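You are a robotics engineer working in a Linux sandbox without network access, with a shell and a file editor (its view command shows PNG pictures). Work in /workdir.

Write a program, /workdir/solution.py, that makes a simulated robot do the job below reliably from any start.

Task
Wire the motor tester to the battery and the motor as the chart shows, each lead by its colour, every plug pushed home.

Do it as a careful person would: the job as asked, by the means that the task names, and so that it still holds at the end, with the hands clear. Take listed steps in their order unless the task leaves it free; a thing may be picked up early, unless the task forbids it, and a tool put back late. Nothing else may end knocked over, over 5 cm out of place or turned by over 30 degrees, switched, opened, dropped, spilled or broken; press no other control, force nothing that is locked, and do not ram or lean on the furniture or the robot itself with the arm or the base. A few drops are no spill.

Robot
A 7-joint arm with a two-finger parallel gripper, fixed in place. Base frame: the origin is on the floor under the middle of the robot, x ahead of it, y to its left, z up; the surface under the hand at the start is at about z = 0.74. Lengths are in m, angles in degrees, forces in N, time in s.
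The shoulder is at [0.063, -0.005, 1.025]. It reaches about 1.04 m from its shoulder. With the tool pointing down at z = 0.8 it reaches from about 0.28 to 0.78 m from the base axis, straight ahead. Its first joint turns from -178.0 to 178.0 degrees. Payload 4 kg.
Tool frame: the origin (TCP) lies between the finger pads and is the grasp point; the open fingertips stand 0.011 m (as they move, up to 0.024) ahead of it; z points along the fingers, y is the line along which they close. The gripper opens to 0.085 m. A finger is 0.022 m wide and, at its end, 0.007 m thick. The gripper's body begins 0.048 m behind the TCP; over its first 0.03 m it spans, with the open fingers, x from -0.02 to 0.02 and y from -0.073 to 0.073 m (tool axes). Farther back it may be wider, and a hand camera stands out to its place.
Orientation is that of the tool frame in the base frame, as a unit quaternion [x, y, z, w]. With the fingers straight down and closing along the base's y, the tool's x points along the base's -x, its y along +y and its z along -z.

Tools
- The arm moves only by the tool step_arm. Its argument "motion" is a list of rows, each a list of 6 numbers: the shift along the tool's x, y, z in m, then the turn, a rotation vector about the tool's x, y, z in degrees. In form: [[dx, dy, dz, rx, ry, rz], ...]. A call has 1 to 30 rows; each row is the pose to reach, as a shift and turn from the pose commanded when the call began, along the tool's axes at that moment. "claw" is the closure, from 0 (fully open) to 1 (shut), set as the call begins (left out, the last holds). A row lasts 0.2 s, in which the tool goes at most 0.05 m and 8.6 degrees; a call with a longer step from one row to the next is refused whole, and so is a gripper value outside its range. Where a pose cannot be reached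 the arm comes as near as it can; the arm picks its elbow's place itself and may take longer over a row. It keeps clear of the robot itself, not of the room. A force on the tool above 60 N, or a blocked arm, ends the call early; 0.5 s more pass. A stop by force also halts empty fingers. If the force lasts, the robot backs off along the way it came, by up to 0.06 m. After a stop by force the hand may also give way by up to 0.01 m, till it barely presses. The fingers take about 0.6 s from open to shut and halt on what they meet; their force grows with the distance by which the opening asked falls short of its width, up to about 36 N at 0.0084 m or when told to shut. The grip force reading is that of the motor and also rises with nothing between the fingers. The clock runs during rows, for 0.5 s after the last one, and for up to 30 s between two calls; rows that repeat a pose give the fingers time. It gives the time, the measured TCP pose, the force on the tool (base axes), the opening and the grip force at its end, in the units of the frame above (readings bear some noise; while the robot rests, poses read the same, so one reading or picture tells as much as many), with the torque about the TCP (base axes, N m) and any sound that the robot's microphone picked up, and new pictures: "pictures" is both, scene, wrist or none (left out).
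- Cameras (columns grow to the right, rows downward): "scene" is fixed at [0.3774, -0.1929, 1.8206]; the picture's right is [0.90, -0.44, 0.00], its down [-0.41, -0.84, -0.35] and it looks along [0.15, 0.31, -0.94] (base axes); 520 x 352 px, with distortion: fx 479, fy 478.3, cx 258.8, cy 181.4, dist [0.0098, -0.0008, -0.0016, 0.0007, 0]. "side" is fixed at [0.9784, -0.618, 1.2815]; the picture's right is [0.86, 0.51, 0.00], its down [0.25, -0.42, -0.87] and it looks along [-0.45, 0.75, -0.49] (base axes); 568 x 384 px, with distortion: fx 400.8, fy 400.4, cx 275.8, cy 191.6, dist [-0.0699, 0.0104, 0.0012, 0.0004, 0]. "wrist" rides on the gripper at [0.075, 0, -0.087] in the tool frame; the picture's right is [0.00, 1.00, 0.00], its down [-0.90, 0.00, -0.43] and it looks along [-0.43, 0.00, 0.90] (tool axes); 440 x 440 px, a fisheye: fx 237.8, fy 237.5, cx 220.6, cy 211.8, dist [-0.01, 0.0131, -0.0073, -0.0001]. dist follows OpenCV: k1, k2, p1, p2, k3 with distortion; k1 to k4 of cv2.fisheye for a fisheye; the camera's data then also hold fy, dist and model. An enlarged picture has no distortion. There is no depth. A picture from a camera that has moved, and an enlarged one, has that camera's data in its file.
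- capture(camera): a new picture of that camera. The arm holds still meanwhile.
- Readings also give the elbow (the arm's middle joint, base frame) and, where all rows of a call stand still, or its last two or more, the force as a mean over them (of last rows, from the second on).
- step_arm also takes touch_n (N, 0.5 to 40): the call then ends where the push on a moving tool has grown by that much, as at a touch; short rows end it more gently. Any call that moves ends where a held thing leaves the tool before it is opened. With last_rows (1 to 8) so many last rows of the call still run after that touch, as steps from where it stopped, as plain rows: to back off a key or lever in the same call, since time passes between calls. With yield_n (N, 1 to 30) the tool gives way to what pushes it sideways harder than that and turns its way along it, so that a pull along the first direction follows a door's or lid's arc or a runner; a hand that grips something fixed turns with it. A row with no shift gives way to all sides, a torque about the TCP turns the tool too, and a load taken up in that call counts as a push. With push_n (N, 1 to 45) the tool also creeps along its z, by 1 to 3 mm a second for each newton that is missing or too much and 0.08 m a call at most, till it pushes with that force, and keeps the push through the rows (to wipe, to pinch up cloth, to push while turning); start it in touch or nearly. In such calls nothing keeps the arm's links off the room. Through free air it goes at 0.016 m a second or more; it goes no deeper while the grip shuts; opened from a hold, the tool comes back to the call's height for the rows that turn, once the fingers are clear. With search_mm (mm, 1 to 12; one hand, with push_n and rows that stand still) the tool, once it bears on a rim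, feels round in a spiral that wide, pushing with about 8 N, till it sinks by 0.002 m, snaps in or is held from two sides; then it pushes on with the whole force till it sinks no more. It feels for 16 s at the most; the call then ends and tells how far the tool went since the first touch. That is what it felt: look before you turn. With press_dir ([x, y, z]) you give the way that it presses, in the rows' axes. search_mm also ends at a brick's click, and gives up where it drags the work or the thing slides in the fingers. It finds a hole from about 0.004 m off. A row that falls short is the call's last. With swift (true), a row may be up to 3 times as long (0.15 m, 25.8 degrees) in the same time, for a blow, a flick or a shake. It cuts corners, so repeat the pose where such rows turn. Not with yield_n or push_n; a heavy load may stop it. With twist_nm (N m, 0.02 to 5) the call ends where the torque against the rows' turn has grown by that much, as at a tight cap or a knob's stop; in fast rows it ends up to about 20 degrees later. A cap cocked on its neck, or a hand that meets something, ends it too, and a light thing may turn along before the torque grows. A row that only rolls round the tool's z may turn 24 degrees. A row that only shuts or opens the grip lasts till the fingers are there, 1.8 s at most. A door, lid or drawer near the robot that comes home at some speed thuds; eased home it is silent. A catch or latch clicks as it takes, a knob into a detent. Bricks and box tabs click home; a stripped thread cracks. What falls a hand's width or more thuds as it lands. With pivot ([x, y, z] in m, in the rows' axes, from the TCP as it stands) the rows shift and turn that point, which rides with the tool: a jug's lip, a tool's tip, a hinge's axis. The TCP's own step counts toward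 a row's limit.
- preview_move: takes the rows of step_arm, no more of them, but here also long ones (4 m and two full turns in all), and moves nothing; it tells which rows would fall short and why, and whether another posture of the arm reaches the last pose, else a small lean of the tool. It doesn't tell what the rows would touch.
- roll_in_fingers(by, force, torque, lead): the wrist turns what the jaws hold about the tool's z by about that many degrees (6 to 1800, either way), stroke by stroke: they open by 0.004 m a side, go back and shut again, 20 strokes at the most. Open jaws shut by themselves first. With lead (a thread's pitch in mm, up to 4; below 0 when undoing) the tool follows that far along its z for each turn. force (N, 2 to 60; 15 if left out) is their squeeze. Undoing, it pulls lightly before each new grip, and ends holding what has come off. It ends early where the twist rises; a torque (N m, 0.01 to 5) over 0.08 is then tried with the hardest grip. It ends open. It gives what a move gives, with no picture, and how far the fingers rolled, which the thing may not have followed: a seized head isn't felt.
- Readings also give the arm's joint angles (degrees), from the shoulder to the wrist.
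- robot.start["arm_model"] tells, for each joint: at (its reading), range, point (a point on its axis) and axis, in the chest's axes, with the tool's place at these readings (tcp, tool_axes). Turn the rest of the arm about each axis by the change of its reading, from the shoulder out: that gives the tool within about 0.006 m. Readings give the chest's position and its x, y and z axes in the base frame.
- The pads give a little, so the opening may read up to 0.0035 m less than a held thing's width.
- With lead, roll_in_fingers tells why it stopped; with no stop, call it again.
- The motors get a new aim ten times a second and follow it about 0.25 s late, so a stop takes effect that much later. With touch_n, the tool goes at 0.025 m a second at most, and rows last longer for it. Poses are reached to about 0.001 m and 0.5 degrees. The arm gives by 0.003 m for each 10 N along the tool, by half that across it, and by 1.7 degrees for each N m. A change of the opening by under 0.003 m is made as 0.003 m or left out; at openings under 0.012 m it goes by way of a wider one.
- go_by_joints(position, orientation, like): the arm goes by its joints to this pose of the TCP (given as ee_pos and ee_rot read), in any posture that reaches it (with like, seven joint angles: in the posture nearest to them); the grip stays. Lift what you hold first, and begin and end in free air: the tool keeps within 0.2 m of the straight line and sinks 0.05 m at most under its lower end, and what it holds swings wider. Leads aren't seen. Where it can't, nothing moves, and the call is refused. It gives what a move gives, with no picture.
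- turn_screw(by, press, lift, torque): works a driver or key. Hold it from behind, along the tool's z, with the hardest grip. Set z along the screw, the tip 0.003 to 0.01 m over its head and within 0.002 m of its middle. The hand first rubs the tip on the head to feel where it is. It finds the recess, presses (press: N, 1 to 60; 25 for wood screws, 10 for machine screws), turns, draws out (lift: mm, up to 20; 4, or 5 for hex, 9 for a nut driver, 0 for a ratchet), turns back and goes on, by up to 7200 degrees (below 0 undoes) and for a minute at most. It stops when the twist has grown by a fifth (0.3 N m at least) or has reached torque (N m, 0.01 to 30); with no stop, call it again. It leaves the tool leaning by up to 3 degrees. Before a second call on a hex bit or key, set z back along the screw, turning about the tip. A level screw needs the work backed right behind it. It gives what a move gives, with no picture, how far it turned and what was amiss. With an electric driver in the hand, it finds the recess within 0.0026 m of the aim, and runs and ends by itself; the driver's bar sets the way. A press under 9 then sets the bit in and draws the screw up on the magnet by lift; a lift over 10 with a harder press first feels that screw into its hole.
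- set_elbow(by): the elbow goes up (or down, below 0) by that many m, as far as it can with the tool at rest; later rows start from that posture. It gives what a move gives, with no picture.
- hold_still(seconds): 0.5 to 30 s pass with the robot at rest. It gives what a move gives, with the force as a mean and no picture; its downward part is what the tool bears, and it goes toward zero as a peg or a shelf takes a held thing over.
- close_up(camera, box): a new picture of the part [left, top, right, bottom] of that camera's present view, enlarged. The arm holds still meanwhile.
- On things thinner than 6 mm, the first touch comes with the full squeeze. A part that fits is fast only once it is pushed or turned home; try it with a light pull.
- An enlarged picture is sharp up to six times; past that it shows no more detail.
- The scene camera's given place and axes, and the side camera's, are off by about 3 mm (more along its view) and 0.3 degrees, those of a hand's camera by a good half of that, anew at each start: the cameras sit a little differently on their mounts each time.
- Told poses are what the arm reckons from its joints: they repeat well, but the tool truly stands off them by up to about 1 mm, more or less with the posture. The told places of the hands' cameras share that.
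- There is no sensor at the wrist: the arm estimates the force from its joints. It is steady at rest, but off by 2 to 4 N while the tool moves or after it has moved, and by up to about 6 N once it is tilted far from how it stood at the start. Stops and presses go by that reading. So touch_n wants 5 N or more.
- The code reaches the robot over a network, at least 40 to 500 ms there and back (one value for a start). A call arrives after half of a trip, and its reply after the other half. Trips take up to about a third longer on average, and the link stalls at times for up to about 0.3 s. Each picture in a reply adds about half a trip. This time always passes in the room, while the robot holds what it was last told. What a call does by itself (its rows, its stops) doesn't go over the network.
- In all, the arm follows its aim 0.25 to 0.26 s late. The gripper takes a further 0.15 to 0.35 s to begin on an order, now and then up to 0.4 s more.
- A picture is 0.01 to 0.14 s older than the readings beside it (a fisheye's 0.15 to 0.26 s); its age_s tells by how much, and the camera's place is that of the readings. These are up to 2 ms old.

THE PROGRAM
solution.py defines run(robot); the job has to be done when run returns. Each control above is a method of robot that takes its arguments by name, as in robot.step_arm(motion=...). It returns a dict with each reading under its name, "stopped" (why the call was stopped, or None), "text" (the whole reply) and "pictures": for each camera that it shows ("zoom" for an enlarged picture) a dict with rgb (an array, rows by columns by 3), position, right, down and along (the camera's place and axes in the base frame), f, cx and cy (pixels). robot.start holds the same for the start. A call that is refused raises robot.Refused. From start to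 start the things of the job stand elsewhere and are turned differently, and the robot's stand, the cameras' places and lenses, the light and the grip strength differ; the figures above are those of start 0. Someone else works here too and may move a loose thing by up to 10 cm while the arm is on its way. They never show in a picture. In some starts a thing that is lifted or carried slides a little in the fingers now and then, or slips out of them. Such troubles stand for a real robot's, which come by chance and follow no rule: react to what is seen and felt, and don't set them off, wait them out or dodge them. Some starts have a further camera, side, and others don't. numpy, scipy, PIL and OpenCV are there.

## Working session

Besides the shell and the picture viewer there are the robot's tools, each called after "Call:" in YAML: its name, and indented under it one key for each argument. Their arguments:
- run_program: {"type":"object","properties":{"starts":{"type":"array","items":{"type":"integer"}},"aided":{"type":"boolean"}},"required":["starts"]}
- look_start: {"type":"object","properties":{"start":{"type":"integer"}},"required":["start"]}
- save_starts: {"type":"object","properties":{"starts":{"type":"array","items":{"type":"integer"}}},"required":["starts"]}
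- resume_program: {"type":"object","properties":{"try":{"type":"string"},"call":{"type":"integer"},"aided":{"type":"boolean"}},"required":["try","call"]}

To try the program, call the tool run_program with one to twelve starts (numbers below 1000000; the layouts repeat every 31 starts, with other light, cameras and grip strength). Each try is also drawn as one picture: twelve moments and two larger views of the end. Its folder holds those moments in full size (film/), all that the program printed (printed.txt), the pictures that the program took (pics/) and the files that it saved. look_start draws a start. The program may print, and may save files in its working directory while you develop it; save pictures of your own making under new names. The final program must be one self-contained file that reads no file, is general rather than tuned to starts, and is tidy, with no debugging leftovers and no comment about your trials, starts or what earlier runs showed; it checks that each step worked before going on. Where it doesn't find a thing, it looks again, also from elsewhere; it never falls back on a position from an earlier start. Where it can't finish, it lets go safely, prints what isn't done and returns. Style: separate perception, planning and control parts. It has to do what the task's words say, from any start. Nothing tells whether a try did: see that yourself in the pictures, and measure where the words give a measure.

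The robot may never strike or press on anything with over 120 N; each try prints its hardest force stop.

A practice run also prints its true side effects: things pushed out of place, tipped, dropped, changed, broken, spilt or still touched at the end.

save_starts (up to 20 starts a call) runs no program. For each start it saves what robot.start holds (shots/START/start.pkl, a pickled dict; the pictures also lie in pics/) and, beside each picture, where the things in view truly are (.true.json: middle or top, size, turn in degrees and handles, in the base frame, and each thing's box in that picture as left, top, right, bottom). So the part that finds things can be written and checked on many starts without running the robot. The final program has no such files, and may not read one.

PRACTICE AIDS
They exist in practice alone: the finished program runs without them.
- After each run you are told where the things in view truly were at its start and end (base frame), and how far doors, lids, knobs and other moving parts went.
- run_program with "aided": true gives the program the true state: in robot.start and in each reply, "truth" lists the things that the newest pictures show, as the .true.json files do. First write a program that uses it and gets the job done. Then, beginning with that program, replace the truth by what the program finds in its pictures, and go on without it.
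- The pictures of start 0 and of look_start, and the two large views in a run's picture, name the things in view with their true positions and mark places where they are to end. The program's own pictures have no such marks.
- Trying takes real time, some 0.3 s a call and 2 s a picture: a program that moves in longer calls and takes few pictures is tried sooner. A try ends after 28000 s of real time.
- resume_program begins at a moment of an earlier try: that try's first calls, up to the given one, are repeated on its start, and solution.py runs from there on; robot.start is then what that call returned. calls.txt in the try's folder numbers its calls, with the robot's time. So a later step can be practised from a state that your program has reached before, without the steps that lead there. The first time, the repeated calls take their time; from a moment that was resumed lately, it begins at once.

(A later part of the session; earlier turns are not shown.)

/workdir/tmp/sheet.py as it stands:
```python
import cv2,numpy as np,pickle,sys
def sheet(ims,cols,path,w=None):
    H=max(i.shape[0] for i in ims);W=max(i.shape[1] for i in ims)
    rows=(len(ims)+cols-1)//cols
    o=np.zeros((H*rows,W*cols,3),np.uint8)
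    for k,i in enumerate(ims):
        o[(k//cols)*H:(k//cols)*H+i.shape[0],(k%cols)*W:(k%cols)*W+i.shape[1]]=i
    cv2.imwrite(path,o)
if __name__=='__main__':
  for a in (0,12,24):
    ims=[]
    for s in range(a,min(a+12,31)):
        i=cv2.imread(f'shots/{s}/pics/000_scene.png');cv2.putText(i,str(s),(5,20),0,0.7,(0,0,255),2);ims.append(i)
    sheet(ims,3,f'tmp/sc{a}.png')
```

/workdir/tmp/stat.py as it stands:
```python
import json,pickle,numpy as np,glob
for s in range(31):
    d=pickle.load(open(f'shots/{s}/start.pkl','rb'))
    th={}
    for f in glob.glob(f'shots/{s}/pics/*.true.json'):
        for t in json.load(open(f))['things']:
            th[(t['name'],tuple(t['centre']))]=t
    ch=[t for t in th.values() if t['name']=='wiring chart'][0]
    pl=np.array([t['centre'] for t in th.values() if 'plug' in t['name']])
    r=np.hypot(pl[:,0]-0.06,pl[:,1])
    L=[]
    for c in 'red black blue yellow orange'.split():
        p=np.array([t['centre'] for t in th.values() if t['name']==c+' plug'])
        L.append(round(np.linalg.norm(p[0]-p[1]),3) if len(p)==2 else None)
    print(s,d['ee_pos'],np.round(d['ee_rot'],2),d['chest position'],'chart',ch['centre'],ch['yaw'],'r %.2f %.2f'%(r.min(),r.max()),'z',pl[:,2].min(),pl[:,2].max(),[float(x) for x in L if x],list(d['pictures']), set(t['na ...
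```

```bash
cd /workdir; sed -i "s/    ch=\[t for.*/    ch=([t for t in th.values() if t['name']=='wiring chart']+[dict(centre=0,yaw=0)])[0]/" tmp/stat.py; python3 tmp/stat.py; cat shots/1/pics/000_scene.true.json
```

```text
0 [0.371, 0.2713, 1.0343] [0. 1. 0. 0.] [-0.0, -0.0001, 1.025] chart [0.734, 0.379, 0.873] -40.0 r 0.41 0.81 z 0.746 0.746 [0.349, 0.33, 0.305, 0.306, 0.306] ['scene', 'wrist', 'side'] set()
1 [0.4767, 0.1007, 1.0846] [-0.  1.  0.  0.] [-0.0001, -0.0001, 1.0246] chart 0 0 r 0.33 0.64 z 0.746 0.746 [0.35, 0.33, 0.304, 0.304, 0.305] ['scene', 'wrist', 'side'] set()
2 [0.3888, 0.276, 1.0147] [0. 1. 0. 0.] [0.0001, -0.0001, 1.0248] chart [0.572, 0.637, 0.873] -52.0 r 0.31 0.73 z 0.746 0.746 [0.35, 0.329, 0.307, 0.306, 0.306] ['scene', 'wrist', 'side'] set()
3 [0.4997, 0.0876, 1.0029] [-0.  1.  0.  0.] [-0.0001, 0.0, 1.0249] chart 0 0 r 0.38 0.76 z 0.746 0.746 [0.35, 0.33, 0.307, 0.306, 0.306] ['scene', 'wrist', 'side'] set()
4 [0.4166, 0.1938, 1.0566] [ 0.  1.  0. -0.] [-0.0, -0.0, 1.0248] chart 0 0 r 0.43 0.76 z 0.746 0.746 [0.35, 0.33, 0.306, 0.305, 0.306] ['scene', 'wrist', 'side'] set()
5 [0.2938, 0.3538, 1.0922] [0. 1. 0. 0.] [-0.0001, -0.0001, 1.0249] chart 0 0 r 0.44 0.82 z 0.746 0.746 [0.349, 0.33, 0.306, 0.306, 0.306] ['scene', 'wrist', 'side'] set()
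6 [0.4591, -0.0169, 1.1027] [ 0.  1.  0. -0.] [0.0, 0.0, 1.0249] chart 0 0 r 0.51 0.78 z 0.746 0.746 [0.35, 0.33, 0.305, 0.305, 0.307] ['scene', 'wrist', 'side'] set()
7 [0.28, 0.3648, 1.0292] [0. 1. 0. 0.] [-0.0, -0.0001, 1.0249] chart 0 0 r 0.38 0.82 z 0.746 0.746 [0.35, 0.33, 0.306, 0.306, 0.305] ['scene', 'wrist', 'side'] set()
8 [0.4822, -0.0457, 1.0662] [-0.  1. -0. -0.] [-0.0001, -0.0001, 1.0248] chart [0.759, -0.19, 0.873] -99.0 r 0.37 0.67 z 0.746 0.746 [0.35, 0.329, 0.306, 0.306, 0.306] ['scene', 'wrist', 'side'] set()
9 [0.1378, 0.3503, 1.0938] [-0.  1.  0.  0.] [0.0002, -0.0, 1.0249] chart 0 0 r 0.42 0.78 z 0.746 0.746 [0.351, 0.33, 0.306, 0.304, 0.306] ['scene', 'wrist', 'side'] set()
10 [0.3367, 0.3127, 1.074] [ 0.  1.  0. -0.] [-0.0001, -0.0001, 1.0248] chart 0 0 r 0.38 0.71 z 0.746 0.746 [0.35, 0.33, 0.306, 0.306, 0.306] ['scene', 'wrist', 'side'] set()
11 [0.2881, 0.3584, 1.0517] [0. 1. 0. 0.] [-0.0002, -0.0, 1.0249] chart 0 0 r 0.44 0.77 z 0.746 0.746 [0.35, 0.33, 0.306, 0.306, 0.305] ['scene', 'wrist', 'side'] set()
12 [0.2102, 0.3115, 1.1107] [-0.  1.  0.  0.] [-0.0002, -0.0001, 1.0247] chart 0 0 r 0.41 0.82 z 0.746 0.746 [0.35, 0.329, 0.304, 0.306, 0.291] ['scene', 'wrist', 'side'] set()
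13 [0.3602, 0.2559, 1.0244] [0. 1. 0. 0.] [0.0001, 0.0, 1.0247] chart 0 0 r 0.44 0.71 z 0.746 0.746 [0.35, 0.33, 0.306, 0.306, 0.306] ['scene', 'wrist', 'side'] set()
14 [0.44, -0.1339, 1.1109] [0. 1. 0. 0.] [-0.0, -0.0, 1.0249] chart 0 0 r 0.37 0.77 z 0.746 0.746 [0.35, 0.33, 0.306, 0.306, 0.306] ['scene', 'wrist', 'side'] set()
15 [0.4648, -0.0335, 1.0595] [0. 1. 0. 0.] [-0.0, 0.0, 1.025] chart 0 0 r 0.38 0.75 z 0.746 0.746 [0.35, 0.33, 0.306, 0.293, 0.305] ['scene', 'wrist', 'side'] set()
16 [0.3376, 0.3123, 1.0575] [0. 1. 0. 0.] [0.0, 0.0003, 1.0248] chart 0 0 r 0.42 0.71 z 0.746 0.746 [0.35, 0.321, 0.307, 0.306, 0.306] ['scene', 'wrist', 'side'] set()
17 [0.4426, 0.1249, 1.0187] [0. 1. 0. 0.] [0.0, 0.0, 1.0248] chart [0.768, 0.371, 0.873] -44.0 r 0.44 0.80 z 0.746 0.746 [0.35, 0.33, 0.307, 0.301, 0.305] ['scene', 'wrist', 'side'] set()
18 [0.4593, 0.151, 1.0375] [-0.  1.  0.  0.] [-0.0, -0.0001, 1.0248] chart [0.731, 0.399, 0.873] -56.0 r 0.38 0.77 z 0.746 0.746 [0.35, 0.33, 0.305, 0.306, 0.301] ['scene', 'wrist', 'side'] set()
19 [0.1875, 0.4199, 1.035] [-0.  1.  0.  0.] [-0.0001, 0.0001, 1.0249] chart 0 0 r 0.37 0.73 z 0.746 0.746 [0.35, 0.33, 0.306, 0.306, 0.305] ['scene', 'wrist', 'side'] set()
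20 [0.4591, 0.0259, 1.0807] [0. 1. 0. 0.] [0.0001, 0.0, 1.0251] chart 0 0 r 0.37 0.68 z 0.746 0.746 [0.349, 0.33, 0.306, 0.307, 0.305] ['scene', 'wrist', 'side'] set()
21 [0.4979, 0.0903, 1.0664] [0. 1. 0. 0.] [-0.0002, -0.0, 1.0249] chart 0 0 r 0.37 0.71 z 0.746 0.746 [0.35, 0.33, 0.306, 0.306, 0.305] ['scene', 'wrist', 'side'] set()
22 [0.3393, 0.3106, 1.0101] [0. 1. 0. 0.] [-0.0001, -0.0, 1.0247] chart [0.679, 0.464, 0.873] -50.0 r 0.34 0.78 z 0.746 0.746 [0.35, 0.33, 0.306, 0.307, 0.306] ['scene', 'wrist', 'side'] set()
23 [0.5417, -0.0451, 1.0132] [0. 1. 0. 0.] [-0.0001, -0.0002, 1.0248] chart [0.788, -0.001, 0.873] -97.0 r 0.27 0.65 z 0.746 0.746 [0.35, 0.33, 0.306, 0.306, 0.306] ['scene', 'wrist', 'side'] set()
24 [0.5242, 0.0499, 1.0133] [ 0.  1. -0.  0.] [-0.0002, -0.0001, 1.0249] chart 0 0 r 0.39 0.76 z 0.746 0.746 [0.349, 0.33, 0.306, 0.306, 0.306] ['scene', 'wrist', 'side'] set()
25 [0.4528, -0.08, 1.0615] [0. 1. 0. 0.] [0.0002, 0.0001, 1.0248] chart 0 0 r 0.35 0.76 z 0.746 0.746 [0.349, 0.33, 0.306, 0.306, 0.305] ['scene', 'wrist', 'side'] set()
26 [0.1904, 0.4188, 1.0147] [0. 1. 0. 0.] [0.0001, 0.0, 1.0248] chart 0 0 r 0.44 0.83 z 0.746 0.746 [0.35, 0.33, 0.306, 0.305, 0.306] ['scene', 'wrist', 'side'] set()
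27 [0.4118, 0.0896, 1.1118] [0. 1. 0. 0.] [0.0001, 0.0001, 1.0248] chart 0 0 r 0.38 0.80 z 0.746 0.746 [0.349, 0.33, 0.305, 0.306, 0.307] ['scene', 'wrist', 'side'] set()
28 [0.4208, -0.1856, 1.0976] [0. 1. 0. 0.] [-0.0001, 0.0, 1.0246] chart 0 0 r 0.35 0.67 z 0.746 0.746 [0.35, 0.33, 0.306, 0.307, 0.307] ['scene', 'wrist', 'side'] set()
29 [0.2259, -0.3008, 1.1067] [0. 1. 0. 0.] [0.0, -0.0001, 1.0247] chart 0 0 r 0.28 0.60 z 0.746 0.746 [0.35, 0.328, 0.306, 0.307, 0.306] ['scene', 'wrist', 'side'] set()
30 [0.5379, 0.0689, 1.0079] [0. 1. 0. 0.] [-0.0, 0.0001, 1.0249] chart 0 0 r 0.31 0.72 z 0.746 0.746 [0.35, 0.33, 0.306, 0.306, 0.306] ['scene', 'wrist', 'side'] set()
{"time_s": 0.0, "things": [{"name": "black lead", "centre": [0.262, 0.449, 0.743], "corners": [[0.164, 0.55, 0.746], [0.36, 0.348, 0.746], [0.36, 0.348, 0.746], [0.164, 0.55, 0.746]], "top_z": 0.746, "box": [193, 137, 250, 186]}, {"name": "black plug", "centre": [0.147, 0.568, 0.746], "size": [0.011, 0.011, 0.052], "yaw": 71.0, "tilt": 90, "foot_top_z": [0.74, 0.751], "box": [186, 129, 195, 138]}, {"name": "black plug", "centre": [0.376, 0.33, 0.746], "size": [0.011, 0.011, 0.052], "yaw": 147.0, "tilt": 90, "foot_top_z": [0.74, 0.751], "box": [249, 184, 262, 196]}, {"name": "red lead", "centre": [0.2, 0.314, 0.743], "corners": [[0.096, 0.423, 0.746], [0.308, 0.208, 0.746], [0.308, 0.208, 0.746], [0.096, 0.423, 0.746]], "top_z": 0.746, "box": [154, 158, 214, 220]}, {"name": "red plug", "centre": [0.079, 0.44, 0.746], "size": [0.011, 0.011, 0.052], "yaw": -138.0, "tilt": 90, "foot_top_z": [0.74, 0.751], "box": [146, 151, 156, 160]}, {"name": "red plug", "centre": [0.325, 0.191, 0.746], "size": [0.011, 0.011, 0.052], "yaw": 49.0, "tilt": 90, "foot_top_z": [0.74, 0.751], "box": [212, 219, 227, 233]}, {"name":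 "blue lead", "centre": [0.597, 0.13, 0.746], "corners": [[0.686, 0.038, 0.746], [0.686, 0.038, 0.746], [0.514, 0.228, 0.746], [0.514, 0.228, 0.746]], "top_z": 0.752, "box": [312, 224, 403, 306]}, {"name": "blue plug", "centre": [0.497, 0.245, 0.746], "size": [0.011, 0.011, 0.052], "yaw": -133.0, "tilt": 89, "foot_top_z": [0.738, 0.754], "box": [296, 213, 313, 226]}, {"name": "blue plug", "centre": [0.704, 0.022, 0.746], "size": [0.011, 0.011, 0.052], "yaw": 48.0, "tilt": 90, "foot_top_z": [0.738, 0.754], "box": [402, 305, 430, 326]}, {"name": "yellow lead", "centre": [0.547, 0.188, 0.744], "corners": [[0.445, 0.266, 0.746], [0.65, 0.112, 0.746], [0.65, 0.112, 0.746], [0.445, 0.266, 0.746]], "top_z": 0.747, "box": [281, 210, 379, 272]}, {"name": "yellow plug", "centre": [0.426, 0.281, 0.746], "size": [0.011, 0.011, 0.052], "yaw": -112.0, "tilt": 90, "foot_top_z": [0.74, 0.751], "box": [265, 200, 283, 212]}, {"name": "yellow plug", "centre": [0.669, 0.098, 0.746], "size": [0.011, 0.011, 0.052], "yaw": 4.0, "tilt": 89, "foot_top_z": [0.74, 0.752], "box": [378, 272, 404, 288]}, {"name": "orange lead", "centre": [0.416, 0.198, 0.743], "corners": [[0.297, 0.249, 0.746], [0.533, 0.144, 0.746], [0.533, 0.144, 0.746], [0.297, 0.249, 0.746]], "top_z": 0.746, "box": [214, 208, 317, 254]}, {"name": "orange plug", "centre": [0.276, 0.258, 0.746], "size": [0.011, 0.011, 0.052], "yaw": 66.0, "tilt": 90, "foot_top_z": [0.74, 0.751], "box": [196, 200, 215, 210]}, {"name": "orange plug", "centre": [0.555, 0.134, 0.746], "size": [0.011, 0.011, 0.052], "yaw": -118.0, "tilt": 90, "foot_top_z": [0.74, 0.751], "box": [317, 252, 342, 265]}]}
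```

```bash
cd /workdir; cat > solution.py <<'E'
import numpy as np, cv2, json
def run(robot):
    print(robot.start.keys())
    print(robot.start.get('truth'))
    for cam,box in [('scene',[140,80,230,140]),('scene',[200,90,310,165]),('scene',[300,125,390,190]),('scene',[190,0,400,130]),('side',[320,190,400,270]),('side',[345,305,385,345]),('wrist',[270,150,360,240]),('wrist',[150,160,200,210]),('wrist',[0,0,440,440]),('wrist',[110,200,330,420])]:
        r=robot.close_up(camera=cam,box=box)
        z=r['pictures']['zoom']
        print({k:(v if k!='rgb' else v.shape) for k,v in z.items()}, r['clock'] if 'clock' in r else None)
    print(r['text']); print(r.keys())
    r=robot.step_arm(motion=[[0,0,0,0,0,0]]*4,claw=0.87,pictures='both')
    print(r['text']); print(r.keys())
    r=robot.close_up(camera='wrist',box=[150,200,290,340])
    r=robot.preview_move(motion=[[0,0,0.1,0,0,0],[-1,0,0.1,0,0,0]])
    print(r)
E
```

```text
(no output)
```

Call:
run_program:
  starts: [0]
  aided: true

```text
start 0: the program ran to its end; ended at 8 s after 13 calls; force stops 0; side effects: none; picture: runs/003_start0/film.png
truly, at the start (base frame, m): black lead middle [0.402, 0.378, 0.743]; black plug middle [0.297, 0.506, 0.746], turned 66.0 degrees; black plug middle [0.506, 0.25, 0.746], turned 142.0 degrees; red lead middle [0.311, 0.317, 0.743]; red plug middle [0.2, 0.451, 0.746], turned -143.0 degrees; red plug middle [0.426, 0.185, 0.746], turned 46.0 degrees; blue lead middle [0.682, 0.088, 0.743]; blue plug middle [0.55, 0.166, 0.746], turned -128.0 degrees; blue plug middle [0.812, 0.009, 0.746], turned 64.0 degrees; yellow lead middle [0.629, 0.018, 0.743]; yellow plug middle [0.515, 0.119, 0.746], turned -133.0 degrees; yellow plug middle [0.744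, -0.084, 0.746], turned -131.0 degrees; orange lead middle [0.769, -0.009, 0.743]; orange plug middle [0.676, 0.113, 0.746], turned -109.0 degrees; orange plug middle [0.861, -0.131, 0.746], turned -148.0 degrees; wiring chart middle [0.734, 0.379, 0.873], turned -40.0 degrees
truly, at the end (base frame, m): black lead middle [0.402, 0.378, 0.743]; black plug middle [0.297, 0.506, 0.746], turned 66.0 degrees; black plug middle [0.506, 0.25, 0.746], turned 142.0 degrees; red lead middle [0.311, 0.317, 0.743]; red plug middle [0.2, 0.451, 0.746], turned -143.0 degrees; red plug middle [0.426, 0.185, 0.746], turned 46.0 degrees; blue lead middle [0.682, 0.088, 0.743]; blue plug middle [0.55, 0.166, 0.746], turned -128.0 degrees; blue plug middle [0.812, 0.009, 0.746], turned 64.0 degrees; yellow lead middle [0.629, 0.018, 0.743]; yellow plug middle [0.515, 0.119, 0.746], turned -133.0 degrees; yellow plug middle [0.744, -0.084, 0.746], turned -131.0 degrees; orange lead middle [0.769, -0.009, 0.743]; orange plug middle [0.676, 0.113, 0.746], turned -109.0 degrees; orange plug middle [0.861, -0.131, 0.746], turned -148.0 degrees; wiring chart middle [0.734, 0.379, 0.873], turned -40.0 degrees
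 here)', 'truth': [{'name': 'black lead', 'centre': [0.402, 0.378, 0.743], 'corners': [[0.491, 0.269, 0.746], [0.491, 0.269, 0.746], [0.313, 0.488, 0.746], [0.313, 0.488, 0.746]], 'top_z': 0.746}, {'name': 'black plug', 'centre': [0.297, 0.506, 0.746], 'size': [0.011, 0.011, 0.052], 'yaw': 66.0, 'tilt': 90, 'foot_top_z': [0.74, 0.751]}, {'name': 'black plug', 'centre': [0.506, 0.25, 0.746], 'size': [0.011, 0.011, 0.052], 'yaw': 142.0, 'tilt': 90, 'foot_top_z': [0.74, 0.751]}, {'name': 'red lead', 'centre': [0.311, 0.317, 0.743], 'corners': [[0.411, 0.203, 0.746], [0.411, 0.203, 0.746], [0.215, 0.433, 0.746], [0.215, 0.433, 0.746]], 'top_z': 0.746}, {'name': 'red plug', 'centre': [0.2, 0.451, 0.746], 'size': [0.011, 0.011, 0.052], 'yaw': -143.0, 'tilt': 90, 'foot_top_z': [0.74, 0.751]}, {'name': 'red plug', 'centre': [0.426, 0.185, 0.746], 'size': [0.011, 0.011, 0.052], 'yaw': 46.0, 'tilt': 90, 'foot_top_z': [0.74, 0.751]}, {'name': 'blue lead', 'centre': [0.682, 0.088, 0.743], 'corners': [[0.571, 0.154, 0.746], [0.793, 0.023, 0.746], [0.793, 0.023, 0.746], [0.571, 0.154, 0.746]], 'top_z': 0.746}, {'name': 'blue plug', 'centre': [0.55, 0.166, 0.746], 'size': [0.011, 0.011, 0.052], 'yaw': -128.0, 'tilt': 90, 'foot_top_z': [0.74, 0.751]}, {'name': 'blue plug', 'centre': [0.812, 0.009, 0.746], 'size': [0.011, 0.011, 0.052], 'yaw': 64.0, 'tilt': 90, 'foot_top_z': [0.74, 0.751]}, {'name': 'yellow lead', 'centre': [0.629, 0.018, 0.743], 'corners': [[0.533, 0.103, 0.746], [0.726, -0.068, 0.746], [0.726, -0.068, 0.746], [0.533, 0.103, 0.746]], 'top_z': 0.746}, {'name': 'yellow plug', 'centre': [0.515, 0.119, 0.746], 'size': [0.011, 0.011, 0.052], 'yaw': -133.0, 'tilt': 90, 'foot_top_z': [0.74, 0.751]}, {'name': 'yellow plug', 'centre': [0.744, -0.084, 0.746], 'size': [0.011, 0.011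, 0.052], 'yaw': -131.0, 'tilt': 90, 'foot_top_z': [0.74, 0.751]}, {'name': 'orange lead', 'centre': [0.769, -0.009, 0.743], 'corners': [[0.846, -0.112, 0.746], [0.846, -0.112, 0.746], [0.69, 0.093, 0.746], [0.69, 0.093, 0.746]], 'top_z': 0.746}, {'name': 'orange plug', 'centre': [0.676, 0.113, 0.746], 'size': [0.011, 0.011, 0.052], 'yaw': -109.0, 'tilt': 90, 'foot_top_z': [0.74, 0.751]}, {'name': 'orange plug', 'centre': [0.861, -0.131, 0.746], 'size': [0.011, 0.011, 0.052], 'yaw': -148.0, 'tilt': 90, 'foot_top_z': [0.74, 0.751]}, {'name': 'wiring chart', 'centre': [0.734, 0.379, 0.873], 'size': [0.42, 0.193, 0.265], 'yaw': -40.0, 'tilt': 0, 'foot_top_z': [0.74, 1.005]}], 'pictures': {}}
```

```bash
cd /workdir; ls runs/003_start0 runs/003_start0/*/; cut -c1-700 runs/003_start0/printed.txt; cat runs/003_start0/calls.txt
```

```text
runs/003_start0:
calls.txt
film
film.png
pics
printed.txt
solution.py

runs/003_start0/film/:
00_0s.png
01_0s.png
02_0s.png
03_7s.png
04_7s.png
05_7s.png
06_7s.png
07_7s.png
08_7s.png
09_8s.png
10_8s.png
11_8s.png

runs/003_start0/pics/:
000_scene.json
000_scene.png
000_side.json
000_side.png
000_wrist.json
000_wrist.png
001_zoom.json
001_zoom.png
002_zoom.json
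002_zoom.png
003_zoom.json
003_zoom.png
004_zoom.json
004_zoom.png
005_zoom.json
005_zoom.png
006_zoom.json
006_zoom.png
007_zoom.json
007_zoom.png
008_zoom.json
008_zoom.png
009_zoom.json
009_zoom.png
010_zoom.json
010_zoom.png
011_scene.json
011_scene.png
011_wrist.json
011_wrist.png
012_zoom.json
012_zoom.png
dict_keys(['stopped', 'text', 'clock', 'ee_pos', 'ee_rot', 'contact_force', 'torque', 'width', 'grasp_force', 'joint angles', 'elbow', 'chest position', 'chest axes', 'truth', 'pictures', 'arm_model'])
[{'name': 'black lead', 'centre': [0.402, 0.378, 0.743], 'corners': [[0.491, 0.269, 0.746], [0.491, 0.269, 0.746], [0.313, 0.488, 0.746], [0.313, 0.488, 0.746]], 'top_z': 0.746}, {'name': 'black plug', 'centre': [0.297, 0.506, 0.746], 'size': [0.011, 0.011, 0.052], 'yaw': 66.0, 'tilt': 90, 'foot_top_z': [0.74, 0.751]}, {'name': 'black plug', 'centre': [0.506, 0.25, 0.746], 'size': [0.011, 0.011, 0.052], 'yaw': 142.0, 'tilt': 90, 'foot_top_z': [0.74, 0.751]}, {'name': 'red lead', 'centre': [0.311, 0.317, 0.743], 'corners': [[0.411, 0.203, 0.746], [0.411, 0.203, 0.746], [0.215, 0.433, 0.746], [0.215, 0.433, 0.746]], 'top_z': 0.746}, {'name': 'red plug', 'centre': [0.2, 0.451, 0.746], 'size': [
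{'position': array([ 0.3774, -0.1929,  1.8206]), 'right': array([ 0.8994, -0.437 ,  0.    ]), 'down': array([-0.4099, -0.8436, -0.3469]), 'along': array([ 0.1516,  0.312 , -0.9379]), 'f': 2769.8, 'cx': 686.5, 'cy': 589.4, 'age_s': 0.047, 'rgb': (353, 520, 3)} None
{'position': array([ 0.3774, -0.1929,  1.8206]), 'right': array([ 0.8994, -0.437 ,  0.    ]), 'down': array([-0.4099, -0.8436, -0.3469]), 'along': array([ 0.1516,  0.312 , -0.9379]), 'f': 2254.4, 'cx': 277.8, 'cy': 430.2, 'age_s': 0.025, 'rgb': (353, 520, 3)} None
{'position': array([ 0.3774, -0.1929,  1.8206]), 'right': array([ 0.8994, -0.437 ,  0.    ]), 'down': array([-0.4099, -0.8436, -0.3469]), 'along': array([ 0.1516,  0.312 , -0.9379]), 'f': 2598.6, 'cx': -207.3, 'cy': 305.8, 'age_s': 0.027, 'rgb': (353, 520, 3)} None
{'position': array([ 0.3774, -0.1929,  1.8206]), 'right': array([ 0.8994, -0.437 ,  0.    ]), 'down': array([-0.4099, -0.8436, -0.3469]), 'along': array([ 0.1516,  0.312 , -0.9379]), 'f': 1187.5, 'cx': 170.5, 'cy': 451.5, 'age_s': 0.039, 'rgb': (353, 520, 3)} None
{'position': array([ 0.9784, -0.618 ,  1.2815]), 'right': array([0.8578, 0.514 , 0.    ]), 'down': array([ 0.2528, -0.4219, -0.8707]), 'along': array([-0.4475,  0.7469, -0.4918]), 'f': 1900.9, 'cx': -118.1, 'cy': 7.8, 'age_s': 0.017, 'rgb': (383, 568, 3)} None
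{'position': array([ 0.9784, -0.618 ,  1.2815]), 'right': array([0.8578, 0.514 , 0.    ]), 'down': array([ 0.2528, -0.4219, -0.8707]), 'along': array([-0.4475,  0.7469, -0.4918]), 'f': 3705.5, 'cx': -549.8, 'cy': -1055.9, 'age_s': 0.029, 'rgb': (383, 568, 3)} None
{'position': array([0.2961, 0.2711, 1.1214]), 'right': array([-7.e-04,  1.e+00,  3.e-04]), 'down': array([9.027e-01, 5.000e-04, 4.303e-01]), 'along': array([ 4.303e-01,  6.000e-04, -9.027e-01]), 'f': 928.7, 'cx': -196.4, 'cy': 298.0, 'age_s': 0.238, 'rgb': (440, 440, 3)} None
{'position': array([0.2961, 0.2711, 1.1214]), 'right': array([-7.e-04,  1.e+00,  3.e-04]), 'down': array([9.027e-01, 5.000e-04, 4.303e-01]), 'along': array([ 4.303e-01,  6.000e-04, -9.027e-01]), 'f': 1641.4, 'cx': 546.6, 'cy': 413.7, 'age_s': 0.25, 'rgb': (440, 440, 3)} None
{'position': array([0.2961, 0.2711, 1.1214]), 'right': array([-7.e-04,  1.e+00,  4.e-04]), 'down': array([9.027e-01, 5.000e-04, 4.303e-01]), 'along': array([ 4.303e-01,  6.000e-04, -9.027e-01]), 'f': 102.6, 'cx': 219.8, 'cy': 219.8, 'age_s': 0.219, 'rgb': (440, 440, 3)} None
{'position': array([0.2961, 0.2711, 1.1214]), 'right': array([-7.e-04,  1.e+00,  3.e-04]), 'down': array([9.027e-01, 5.000e-04, 4.303e-01]), 'along': array([ 4.303e-01,  6.000e-04, -9.027e-01]), 'f': 305.8, 'cx': 221.3, 'cy': 19.2, 'age_s': 0.231, 'rgb': (440, 440, 3)} None
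1.29 times; it has an f, cx and cy of its own
dict_keys(['stopped', 'text', '1.29 times; it has an f, cx and cy of its own', 'truth', 'pictures'])
clock: 7.0
ee_pos: [0.371, 0.2713, 1.0343]
ee_rot: [0.0, 1.0, 0.0, 0.0]
contact_force: [0.0, 0.0, 0.0]
mean force: [-0.01, 0.02, 0.01]
torque: [0.0, 0.0, 0.0]
width: 0.0104
grasp_force: 0.0
joint angles: [32.9, 15.8, -10.7, 90.5, 3.0, 74.0, 136.0]
elbow: [0.1581, 0.0571, 1.43]
joints allow a turn about the tool's z of: [360.0, -40.0]
chest position: [-0.0, -0.0001, 1.025]
chest axes: [[1.0, 0.0, 0.0], [0.0, 1.0, 0.0], [0.0, 0.0, 1.0]]
dict_keys(['stopped', 'text', 'clock', 'ee_pos', 'ee_rot', 'contact_force', 'mean force', 'torque', 'width', 'grasp_force', 'joint angles', 'elbow', "joints allow a turn about the tool's z of", 'chest position', 'chest axes', 'truth', 'pictures'])
{'stopped': None, 'text': 'would fall short: row 2 (row 2: joint 4 at its end (1 is at the shoulder); short by 0.662 m and 0.0 degrees; no clear posture reaches the last pose from here)', 'would fall short': 'row 2 (row 2: joint 4 at its end (1 is at the shoulder); short by 0.662 m and 0.0 degrees; no clear posture reaches the last pose from here)', 'truth': [{'name': 'black lead', 'centre': [0.402, 0.378, 0.743], 'corners': [[0.491, 0.269, 0.746], [0.491, 0.269, 0.746], [0.313, 0.488, 0.746], [0.313, 0.488, 0.746]], 'top_z': 0.746}, {'name': 'black plug', 'centre': [0.297, 0.506, 0.746], 'size': [0.011, 0.011, 0.052], 'yaw': 66.0, 'tilt': 90, 'foot_top_z': [0.74, 0.751]}, {'name': 'black pl
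1 0.2 s close_up
2 0.7 s close_up
3 1.1 s close_up
4 1.6 s close_up
5 2.1 s close_up
6 2.6 s close_up
7 3.0 s close_up
8 3.5 s close_up
9 4.0 s close_up
10 4.5 s close_up
11 7.0 s step_arm
12 7.7 s close_up
13 8.2 s preview_move
```

```bash
cd /workdir; cat > tmp/sh.py <<'E'
import sys,cv2
sys.path.insert(0,'/workdir/tmp')
from sheet import sheet
out=sys.argv[1];cols=int(sys.argv[2]);ims=[]
for f in sys.argv[3:]:
    i=cv2.imread(f);cv2.putText(i,f.split('/')[-1][:-4],(5,15),0,0.5,(0,255,0),1);ims.append(i)
sheet(ims,cols,out)
E
python3 tmp/sh.py tmp/a.png 3 runs/003_start0/pics/00[1-9]_zoom.png runs/003_start0/pics/010_zoom.png runs/003_start0/pics/011_wrist.png runs/003_start0/pics/012_zoom.png
```

```text
(no output)
```

View /workdir/tmp/a.png

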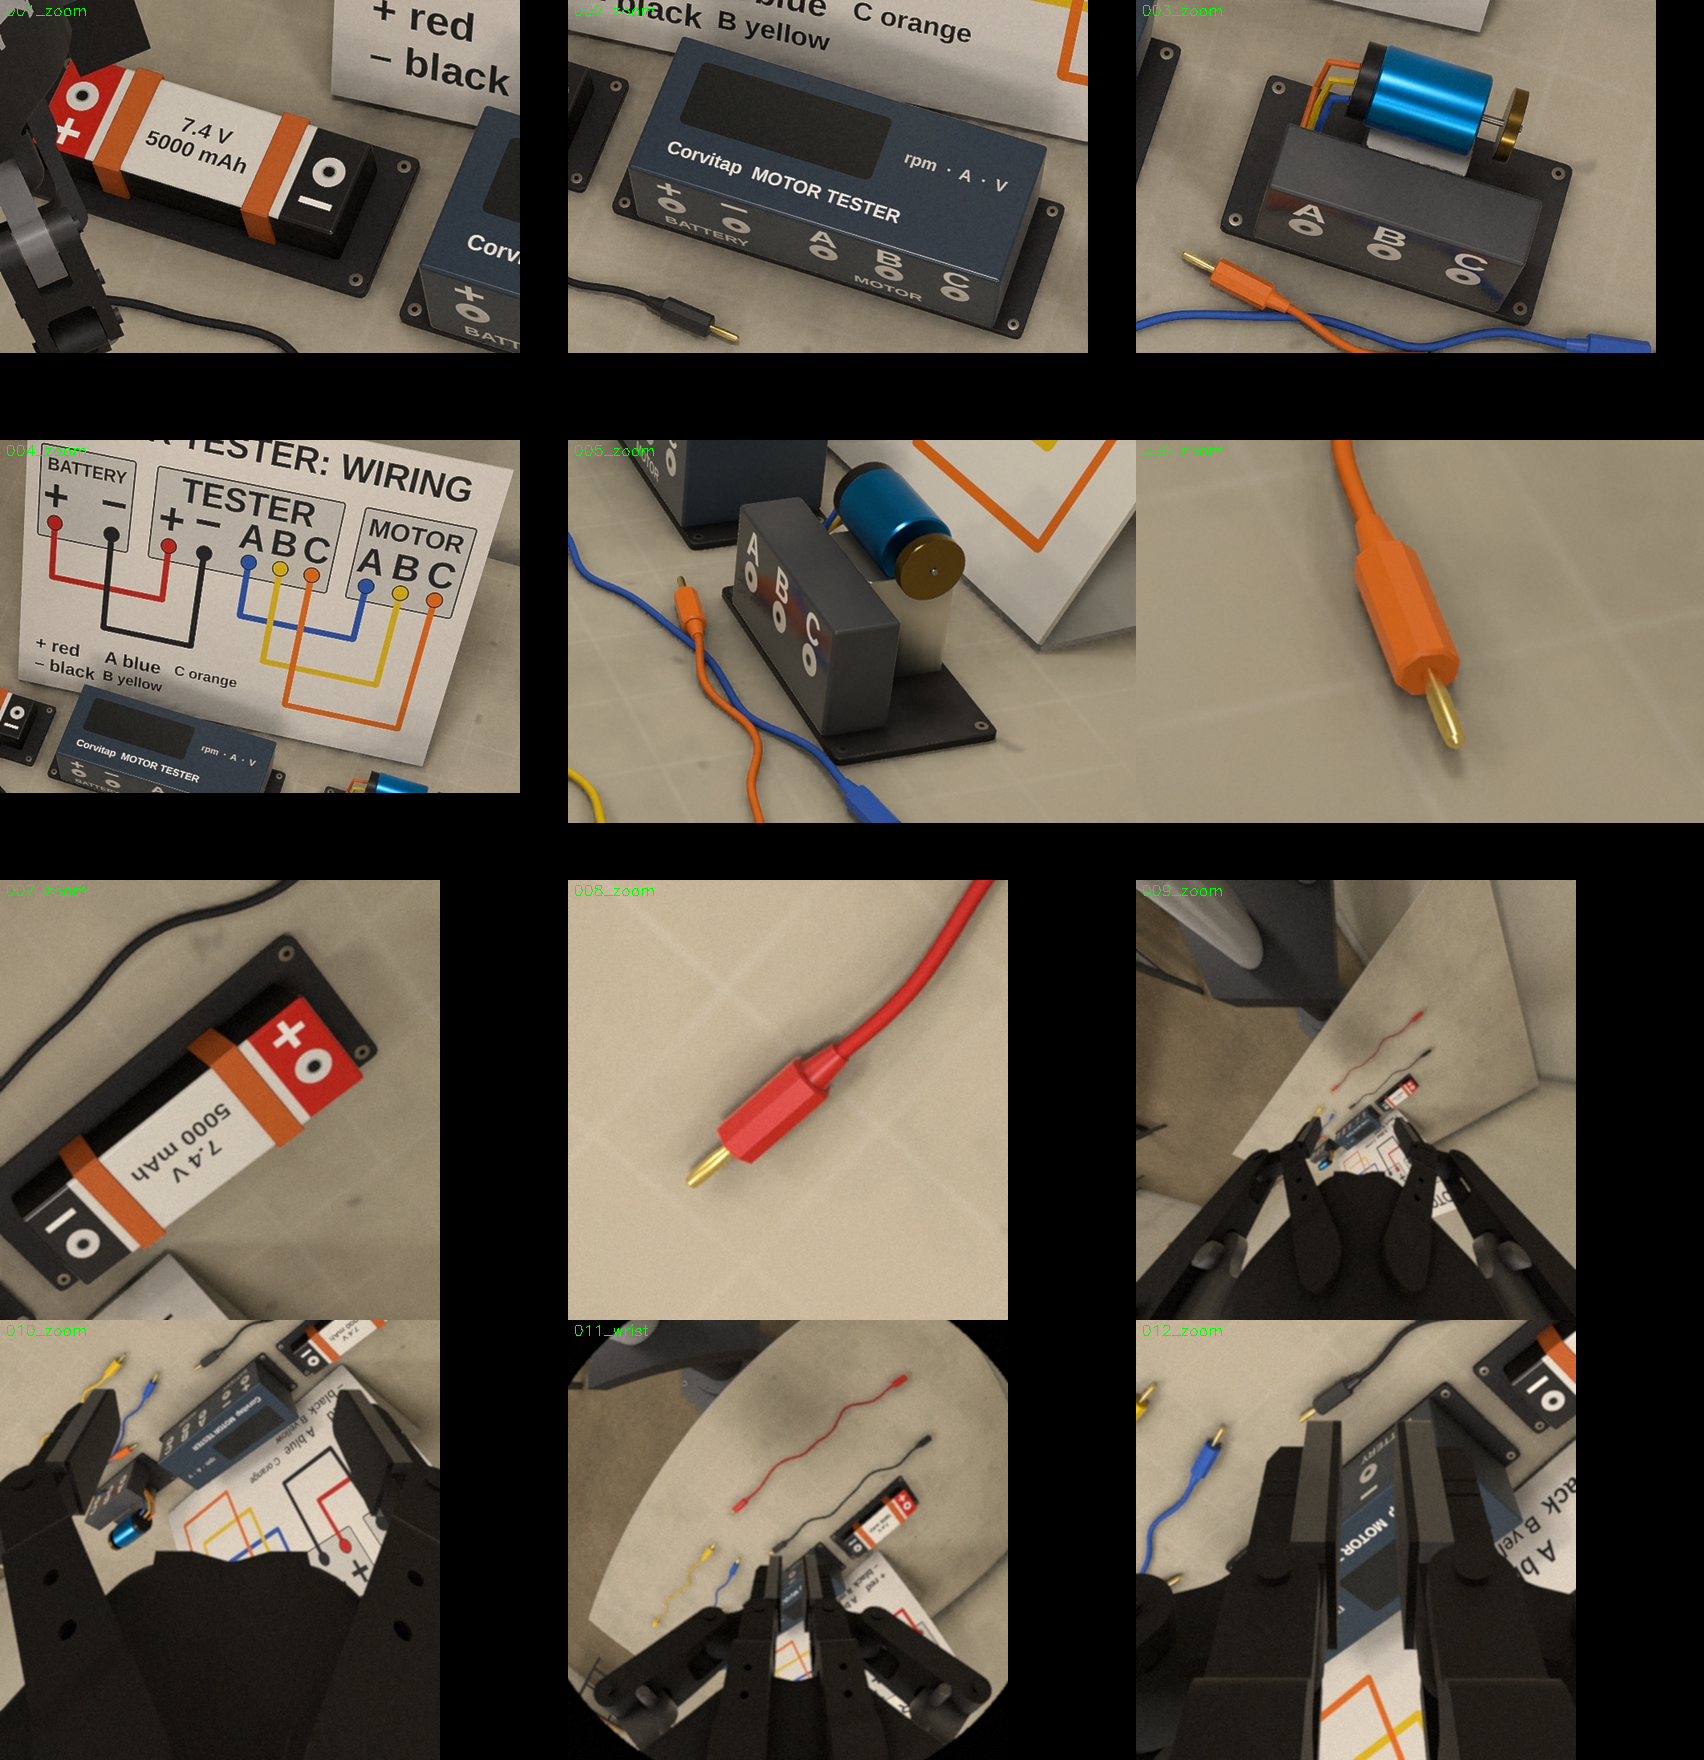

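```bash
cd /workdir; mkdir -p dev; cat > dev/cam.py <<'E'
import numpy as np, cv2, json
def load(path):
    d=json.load(open(path[:-4]+'.json')); d={k:(np.array(v) if isinstance(v,list) else v) for k,v in d.items()}
    d['rgb']=cv2.imread(path)[:,:,::-1].copy(); return d
def ray(p,u,v):
    d=p['along']+p['right']*(u-p['cx'])/p['f']+p['down']*(v-p['cy'])/p.get('fy',p['f']); return d/np.linalg.norm(d)
def tri(obs):
    A=np.zeros((3,3));b=np.zeros(3)
    for p,u,v in obs:
        d=ray(p,u,v);M=np.eye(3)-np.outer(d,d);A+=M;b+=M@p['position']
    return np.linalg.solve(A,b)
def onz(p,u,v,z):
    d=ray(p,u,v);return p['position']+d*(z-p['position'][2])/d[2]
E
python3 - <<'E'
import sys;sys.path.insert(0,'dev')
from cam import *
P=lambda n:load(f'runs/003_start0/pics/{n:03d}_zoom.png')
print(tri([(P(1),82,96),(P(7),313,1066-880)]),tri([(P(1),329,172),(P(7),83,1243-880)]))
for a,b in [((1306,227),(750,578)),((1385,250),(779,618)),((1463,274),(809,661))]:
    print(tri([(P(3),a[0]-1136,a[1]),(P(5),b[0]-568,b[1]-440)]))
for a in [(671,205),(735,225),(823,251),(889,272),(955,293)]:
    print(onz(P(2),a[0]-568,a[1],0.77))
print(onz(P(2),684-568,38,0.795),onz(P(2),1046-568,148,0.795),onz(P(2),1000-568,283,0.795))
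E
```

```text
[0.41085885 0.46780139 0.78108708] [0.49192947 0.39112514 0.7756944 ]
[0.70860112 0.11537823 0.7760245 ]
[0.73385266 0.09086835 0.77622041]
[0.75853895 0.06648405 0.77596357]
[0.52024411 0.30742804 0.77      ]
[0.54514128 0.28267288 0.77      ]
[0.579466   0.24966759 0.77      ]
[0.60464103 0.22435226 0.77      ]
[0.6296386  0.19921539 0.77      ]
[0.56247682 0.37991429 0.795     ] [0.70163436 0.24142064 0.795     ] [0.64620523 0.18494673 0.795     ]
```

```bash
cd /workdir; cat > dev/lib0.py <<'E'
import math, pickle, time
import numpy as np, cv2
from scipy.spatial.transform import Rotation as Rot

def unit(v):
    v=np.asarray(v,float); return v/np.linalg.norm(v)
def rot(axis,deg): return Rot.from_rotvec(unit(axis)*np.radians(deg)).as_matrix()
UP=np.array([0,0,1.])
def frame(heading,tilt):
    """tool frame: x (camera side) towards heading, fingers leaning by tilt towards heading"""
    h=np.array([math.cos(math.radians(heading)),math.sin(math.radians(heading)),0]);t=math.radians(tilt)
    z=h*math.sin(t)-UP*math.cos(t);x=h*math.cos(t)+UP*math.sin(t)
    return np.column_stack([x,np.cross(z,x),z])
class Arm:
    def __init__(s,robot):
        s.r=robot;s.take(robot.start);s.n=0;s.log=[]
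    def take(s,r):
        if 'ee_pos' in r:
            s.p=np.array(r['ee_pos']);s.R=Rot.from_quat(r['ee_rot']).as_matrix();s.q=np.array(r['joint angles']);s.last=r
        return r
    def show(s,tag=''):
        r=s.last;print(tag,'t',r['clock'],'p',r['ee_pos'],'q',r['joint angles'],'F',r['contact_force'],r.get('mean force'),'T',r['torque'],'w',r['width'],r['grasp_force'],'STOP:'+r['stopped'] if r['stopped'] else '')
    def move(s,p,R=None,step=0.03,turn=7.,hold=0,**kw):
        R=s.R if R is None else R
        while True:
            d=s.R.T@(np.asarray(p)-s.p);w=np.degrees(Rot.from_matrix(s.R.T@R).as_rotvec())
            n=max(1,math.ceil(np.linalg.norm(d)/step),math.ceil(np.linalg.norm(w)/turn))
            rows=[list(np.r_[d,w]*k/n) for k in range(1,min(n,30-hold)+1)];rows+=[rows[-1]]*hold
            r=s.take(s.r.step_arm(motion=rows,**kw))
            if n<=30-hold or r['stopped']: return r
    def grip(s,w):
        return s.take(s.r.step_arm(motion=[[0]*6],claw=float(np.clip(1-w/0.085,0,1))))
    def joints(s,p,R,like=None):
        kw={} if like is None else dict(like=list(map(float,like)))
        return s.take(s.r.go_by_joints(position=list(map(float,p)),orientation=list(Rot.from_matrix(R).as_quat()),**kw))
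    def zoom(s,cam,box,tag=''):
        z=s.r.close_up(camera=cam,box=[int(b) for b in box])['pictures']['zoom'];z=dict(z,tp=s.p,tR=s.R,tag=tag,q=s.q);s.log.append(z);return z
    def cap(s,cam,tag=''):
        z=s.r.capture(camera=cam)['pictures'][cam];z=dict(z,tp=s.p,tR=s.R,tag=tag,q=s.q);s.log.append(z);return z
    def zoom_at(s,cam,P,half,tag=''):
        if cam=='wrist':
            c=s.r.start['pictures']['wrist'];R0=Rot.from_quat(s.r.start['ee_rot']).as_matrix();p0=np.array(s.r.start['ee_pos'])
            P=p0+R0@(s.R.T@(P-s.p))
        else: c=s.r.start['pictures'][cam]
        u,v=project(c,P);H,W=c['rgb'].shape[:2];hx=half*W/H
        u=np.clip(u,hx,W-hx);v=np.clip(v,half,H-half)
        return s.zoom(cam,[u-hx,v-half,u+hx,v+half],tag)
    def save(s): pickle.dump(s.log,open('log.pkl','wb'))
def project(c,P):
    d=np.asarray(P)-c['position'];x,y,z=d@c['right'],d@c['down'],d@c['along']
    if c.get('model')=='fisheye':
        r=np.hypot(x,y);t=np.arctan2(r,z);k=c['dist'];td=t*(1+k[0]*t**2+k[1]*t**4+k[2]*t**6+k[3]*t**8);s=td/np.maximum(r,1e-9)
        return c['cx']+c['f']*x*s,c['cy']+c['fy']*y*s
    x,y=x/z,y/z
    if 'dist' in c:
        k1,k2,p1,p2,k3=c['dist'];r2=x*x+y*y;g=1+k1*r2+k2*r2**2+k3*r2**3
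        x,y=x*g+2*p1*x*y+p2*(r2+2*x*x),y*g+p1*(r2+2*y*y)+2*p2*x*y
    return c['cx']+c['f']*x,c['cy']+c.get('fy',c['f'])*y
E
cat > dev/e1.py <<'E'
def run(robot):
    a=Arm(robot)
    T=np.array([0.579,0.25,0.776]);M=np.array([0.734,0.091,0.776]);B=np.array([0.451,0.429,0.778])
    n=np.array([0.707,0.707,0]);t=np.array([0.707,-0.707,0])
    # gripper silhouettes
    a.grip(0.025)
    for hd in (120+90,120):
        a.move([0.62,-0.15,0.95],frame(hd,0));a.show()
        a.zoom_at('side',a.p+[0,0,0.08],60,'grip')
    a.grip(0.085)
    a.move([0.5,0.1,1.0],frame(45,0));a.show()
    for name,C in (('M',M),('T',T),('B',B)):
        for tilt,back,side in ((20,0.12,0),(45,0.12,0),(60,0.12,0)):
            R=frame(45,tilt)
            # camera looks at C from 0.22 m
            look=R@np.array([-0.43,0,0.9]);cam=C-look*0.25
            p=cam-R@np.array([0.075,0,-0.087])
            a.move(p,R);a.show(name)
            a.zoom_at('wrist',C,100,name)
    a.save()
E
cat dev/lib0.py dev/e1.py > solution.py
```

```text
(no output)
```

Call:
run_program:
  starts: [0]

```text
start 0: the program ran to its end; ended at 40 s after 25 calls; force stops 0; side effects: none; picture: runs/004_start0/film.png
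truly, at the start (base frame, m): black lead middle [0.402, 0.378, 0.743]; black plug middle [0.297, 0.506, 0.746], turned 66.0 degrees; black plug middle [0.506, 0.25, 0.746], turned 142.0 degrees; red lead middle [0.311, 0.317, 0.743]; red plug middle [0.2, 0.451, 0.746], turned -143.0 degrees; red plug middle [0.426, 0.185, 0.746], turned 46.0 degrees; blue lead middle [0.682, 0.088, 0.743]; blue plug middle [0.55, 0.166, 0.746], turned -128.0 degrees; blue plug middle [0.812, 0.009, 0.746], turned 64.0 degrees; yellow lead middle [0.629, 0.018, 0.743]; yellow plug middle [0.515, 0.119, 0.746], turned -133.0 degrees; yellow plug middle [0.744, -0.084, 0.746], turned -131.0 degrees; orange lead middle [0.769, -0.009, 0.743]; orange plug middle [0.676, 0.113, 0.746], turned -109.0 degrees; orange plug middle [0.861, -0.131, 0.746], turned -148.0 degrees; wiring chart middle [0.734, 0.379, 0.873], turned -40.0 degrees
truly, at the end (base frame, m): black lead middle [0.402, 0.378, 0.743]; black plug middle [0.297, 0.506, 0.746], turned 66.0 degrees; black plug middle [0.506, 0.25, 0.746], turned 142.0 degrees; red lead middle [0.311, 0.317, 0.743]; red plug middle [0.2, 0.451, 0.746], turned -143.0 degrees; red plug middle [0.426, 0.185, 0.746], turned 46.0 degrees; blue lead middle [0.682, 0.088, 0.743]; blue plug middle [0.55, 0.166, 0.746], turned -128.0 degrees; blue plug middle [0.812, 0.009, 0.746], turned 64.0 degrees; yellow lead middle [0.629, 0.018, 0.743]; yellow plug middle [0.515, 0.119, 0.746], turned -133.0 degrees; yellow plug middle [0.744, -0.084, 0.746], turned -131.0 degrees; orange lead middle [0.769, -0.009, 0.743]; orange plug middle [0.676, 0.113, 0.746], turned -109.0 degrees; orange plug middle [0.861, -0.131, 0.746], turned -148.0 degrees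; wiring chart middle [0.734, 0.379, 0.873], turned -40.0 degrees
 t 6.5 p [0.6028, -0.1215, 0.9554] q [-39.1, 78.5, -115.2, 68.7, 88.0, 117.4, 175.2] F [1.1, -1.7, -1.4] None T [0.26, 0.13, -0.04] w 0.0248 0.1 
 t 11.1 p [0.6201, -0.1506, 0.9497] q [-42.4, 66.0, -88.3, 62.4, 67.7, 99.5, 98.9] F [1.7, 1.4, 0.2] None T [-0.17, 0.31, -0.03] w 0.0248 0.1 
 t 16.6 p [0.4979, 0.0995, 1.0002] q [-29.1, 43.9, -80.1, 87.3, 43.7, 85.0, -6.6] F [-0.3, -0.5, -0.1] None T [0.18, -0.06, -0.05] w 0.0853 0.0 
M t 19.4 p [0.7227, 0.0786, 0.9149] q [-26.8, 65.1, -75.9, 65.3, 57.8, 69.1, 10.8] F [0.4, -0.1, -1.9] None T [0.21, -0.09, -0.13] w 0.0853 0.0 
M t 21.5 p [0.6809, 0.0394, 0.8974] q [-52.4, 71.4, -81.5, 96.4, 67.3, 35.1, 6.9] F [1.4, 0.1, 0.0] None T [0.22, -0.03, -0.03] w 0.0853 0.0 
M t 23.4 p [0.6601, 0.0174, 0.8721] q [-63.2, 83.0, -80.0, 105.4, 74.8, 18.9, 12.1] F [3.4, -1.2, -2.1] None T [0.65, -0.06, 0.29] w 0.0853 0.0 
T t 26.5 p [0.5678, 0.2383, 0.9162] q [-16.6, 48.0, -67.2, 94.6, 54.3, 51.3, -20.2] F [0.6, -0.6, -1.1] None T [0.35, -0.02, -0.12] w 0.0853 0.1 
T t 29.2 p [0.5267, 0.1974, 0.8973] q [-39.2, 52.8, -73.5, 127.9, 120.8, 26.1, -74.5] F [2.3, 0.3, -0.1] None T [0.41, 0.1, -0.07] w 0.0853 0.1 
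T t 31.1 p [0.5065, 0.1762, 0.8728] q [-48.9, 83.0, -80.8, 141.1, 152.1, 47.6, -76.8] F [3.3, -0.4, -1.5] None T [0.53, -0.07, 0.19] w 0.0853 0.0 
B t 35.0 p [0.4395, 0.417, 0.9203] q [7.3, 56.4, -81.0, 95.3, 73.6, 67.5, -56.8] F [0.2, -1.0, -0.6] None T [0.37, -0.2, -0.07] w 0.0853 0.0 
B t 37.4 p [0.3976, 0.3762, 0.8989] q [1.2, 54.7, -78.6, 132.9, 120.9, 61.6, -106.6] F [2.5, -0.2, -0.3] None T [0.4, 0.14, 0.08] w 0.0853 0.1 
B t 39.6 p [0.3842, 0.3627, 0.882] q [5.0, 77.0, -84.8, 145.0, 139.9, 93.3, -108.9] F [3.3, -1.0, -0.2] None T [0.52, 0.03, 0.27] w 0.0853 0.0
```

```bash
cd /workdir; python3 tmp/sh.py tmp/a.png 4 runs/004_start0/pics/*_zoom.png; ls runs/004_start0
```

```text
calls.txt
film
film.png
log.pkl
pics
printed.txt
solution.py
```

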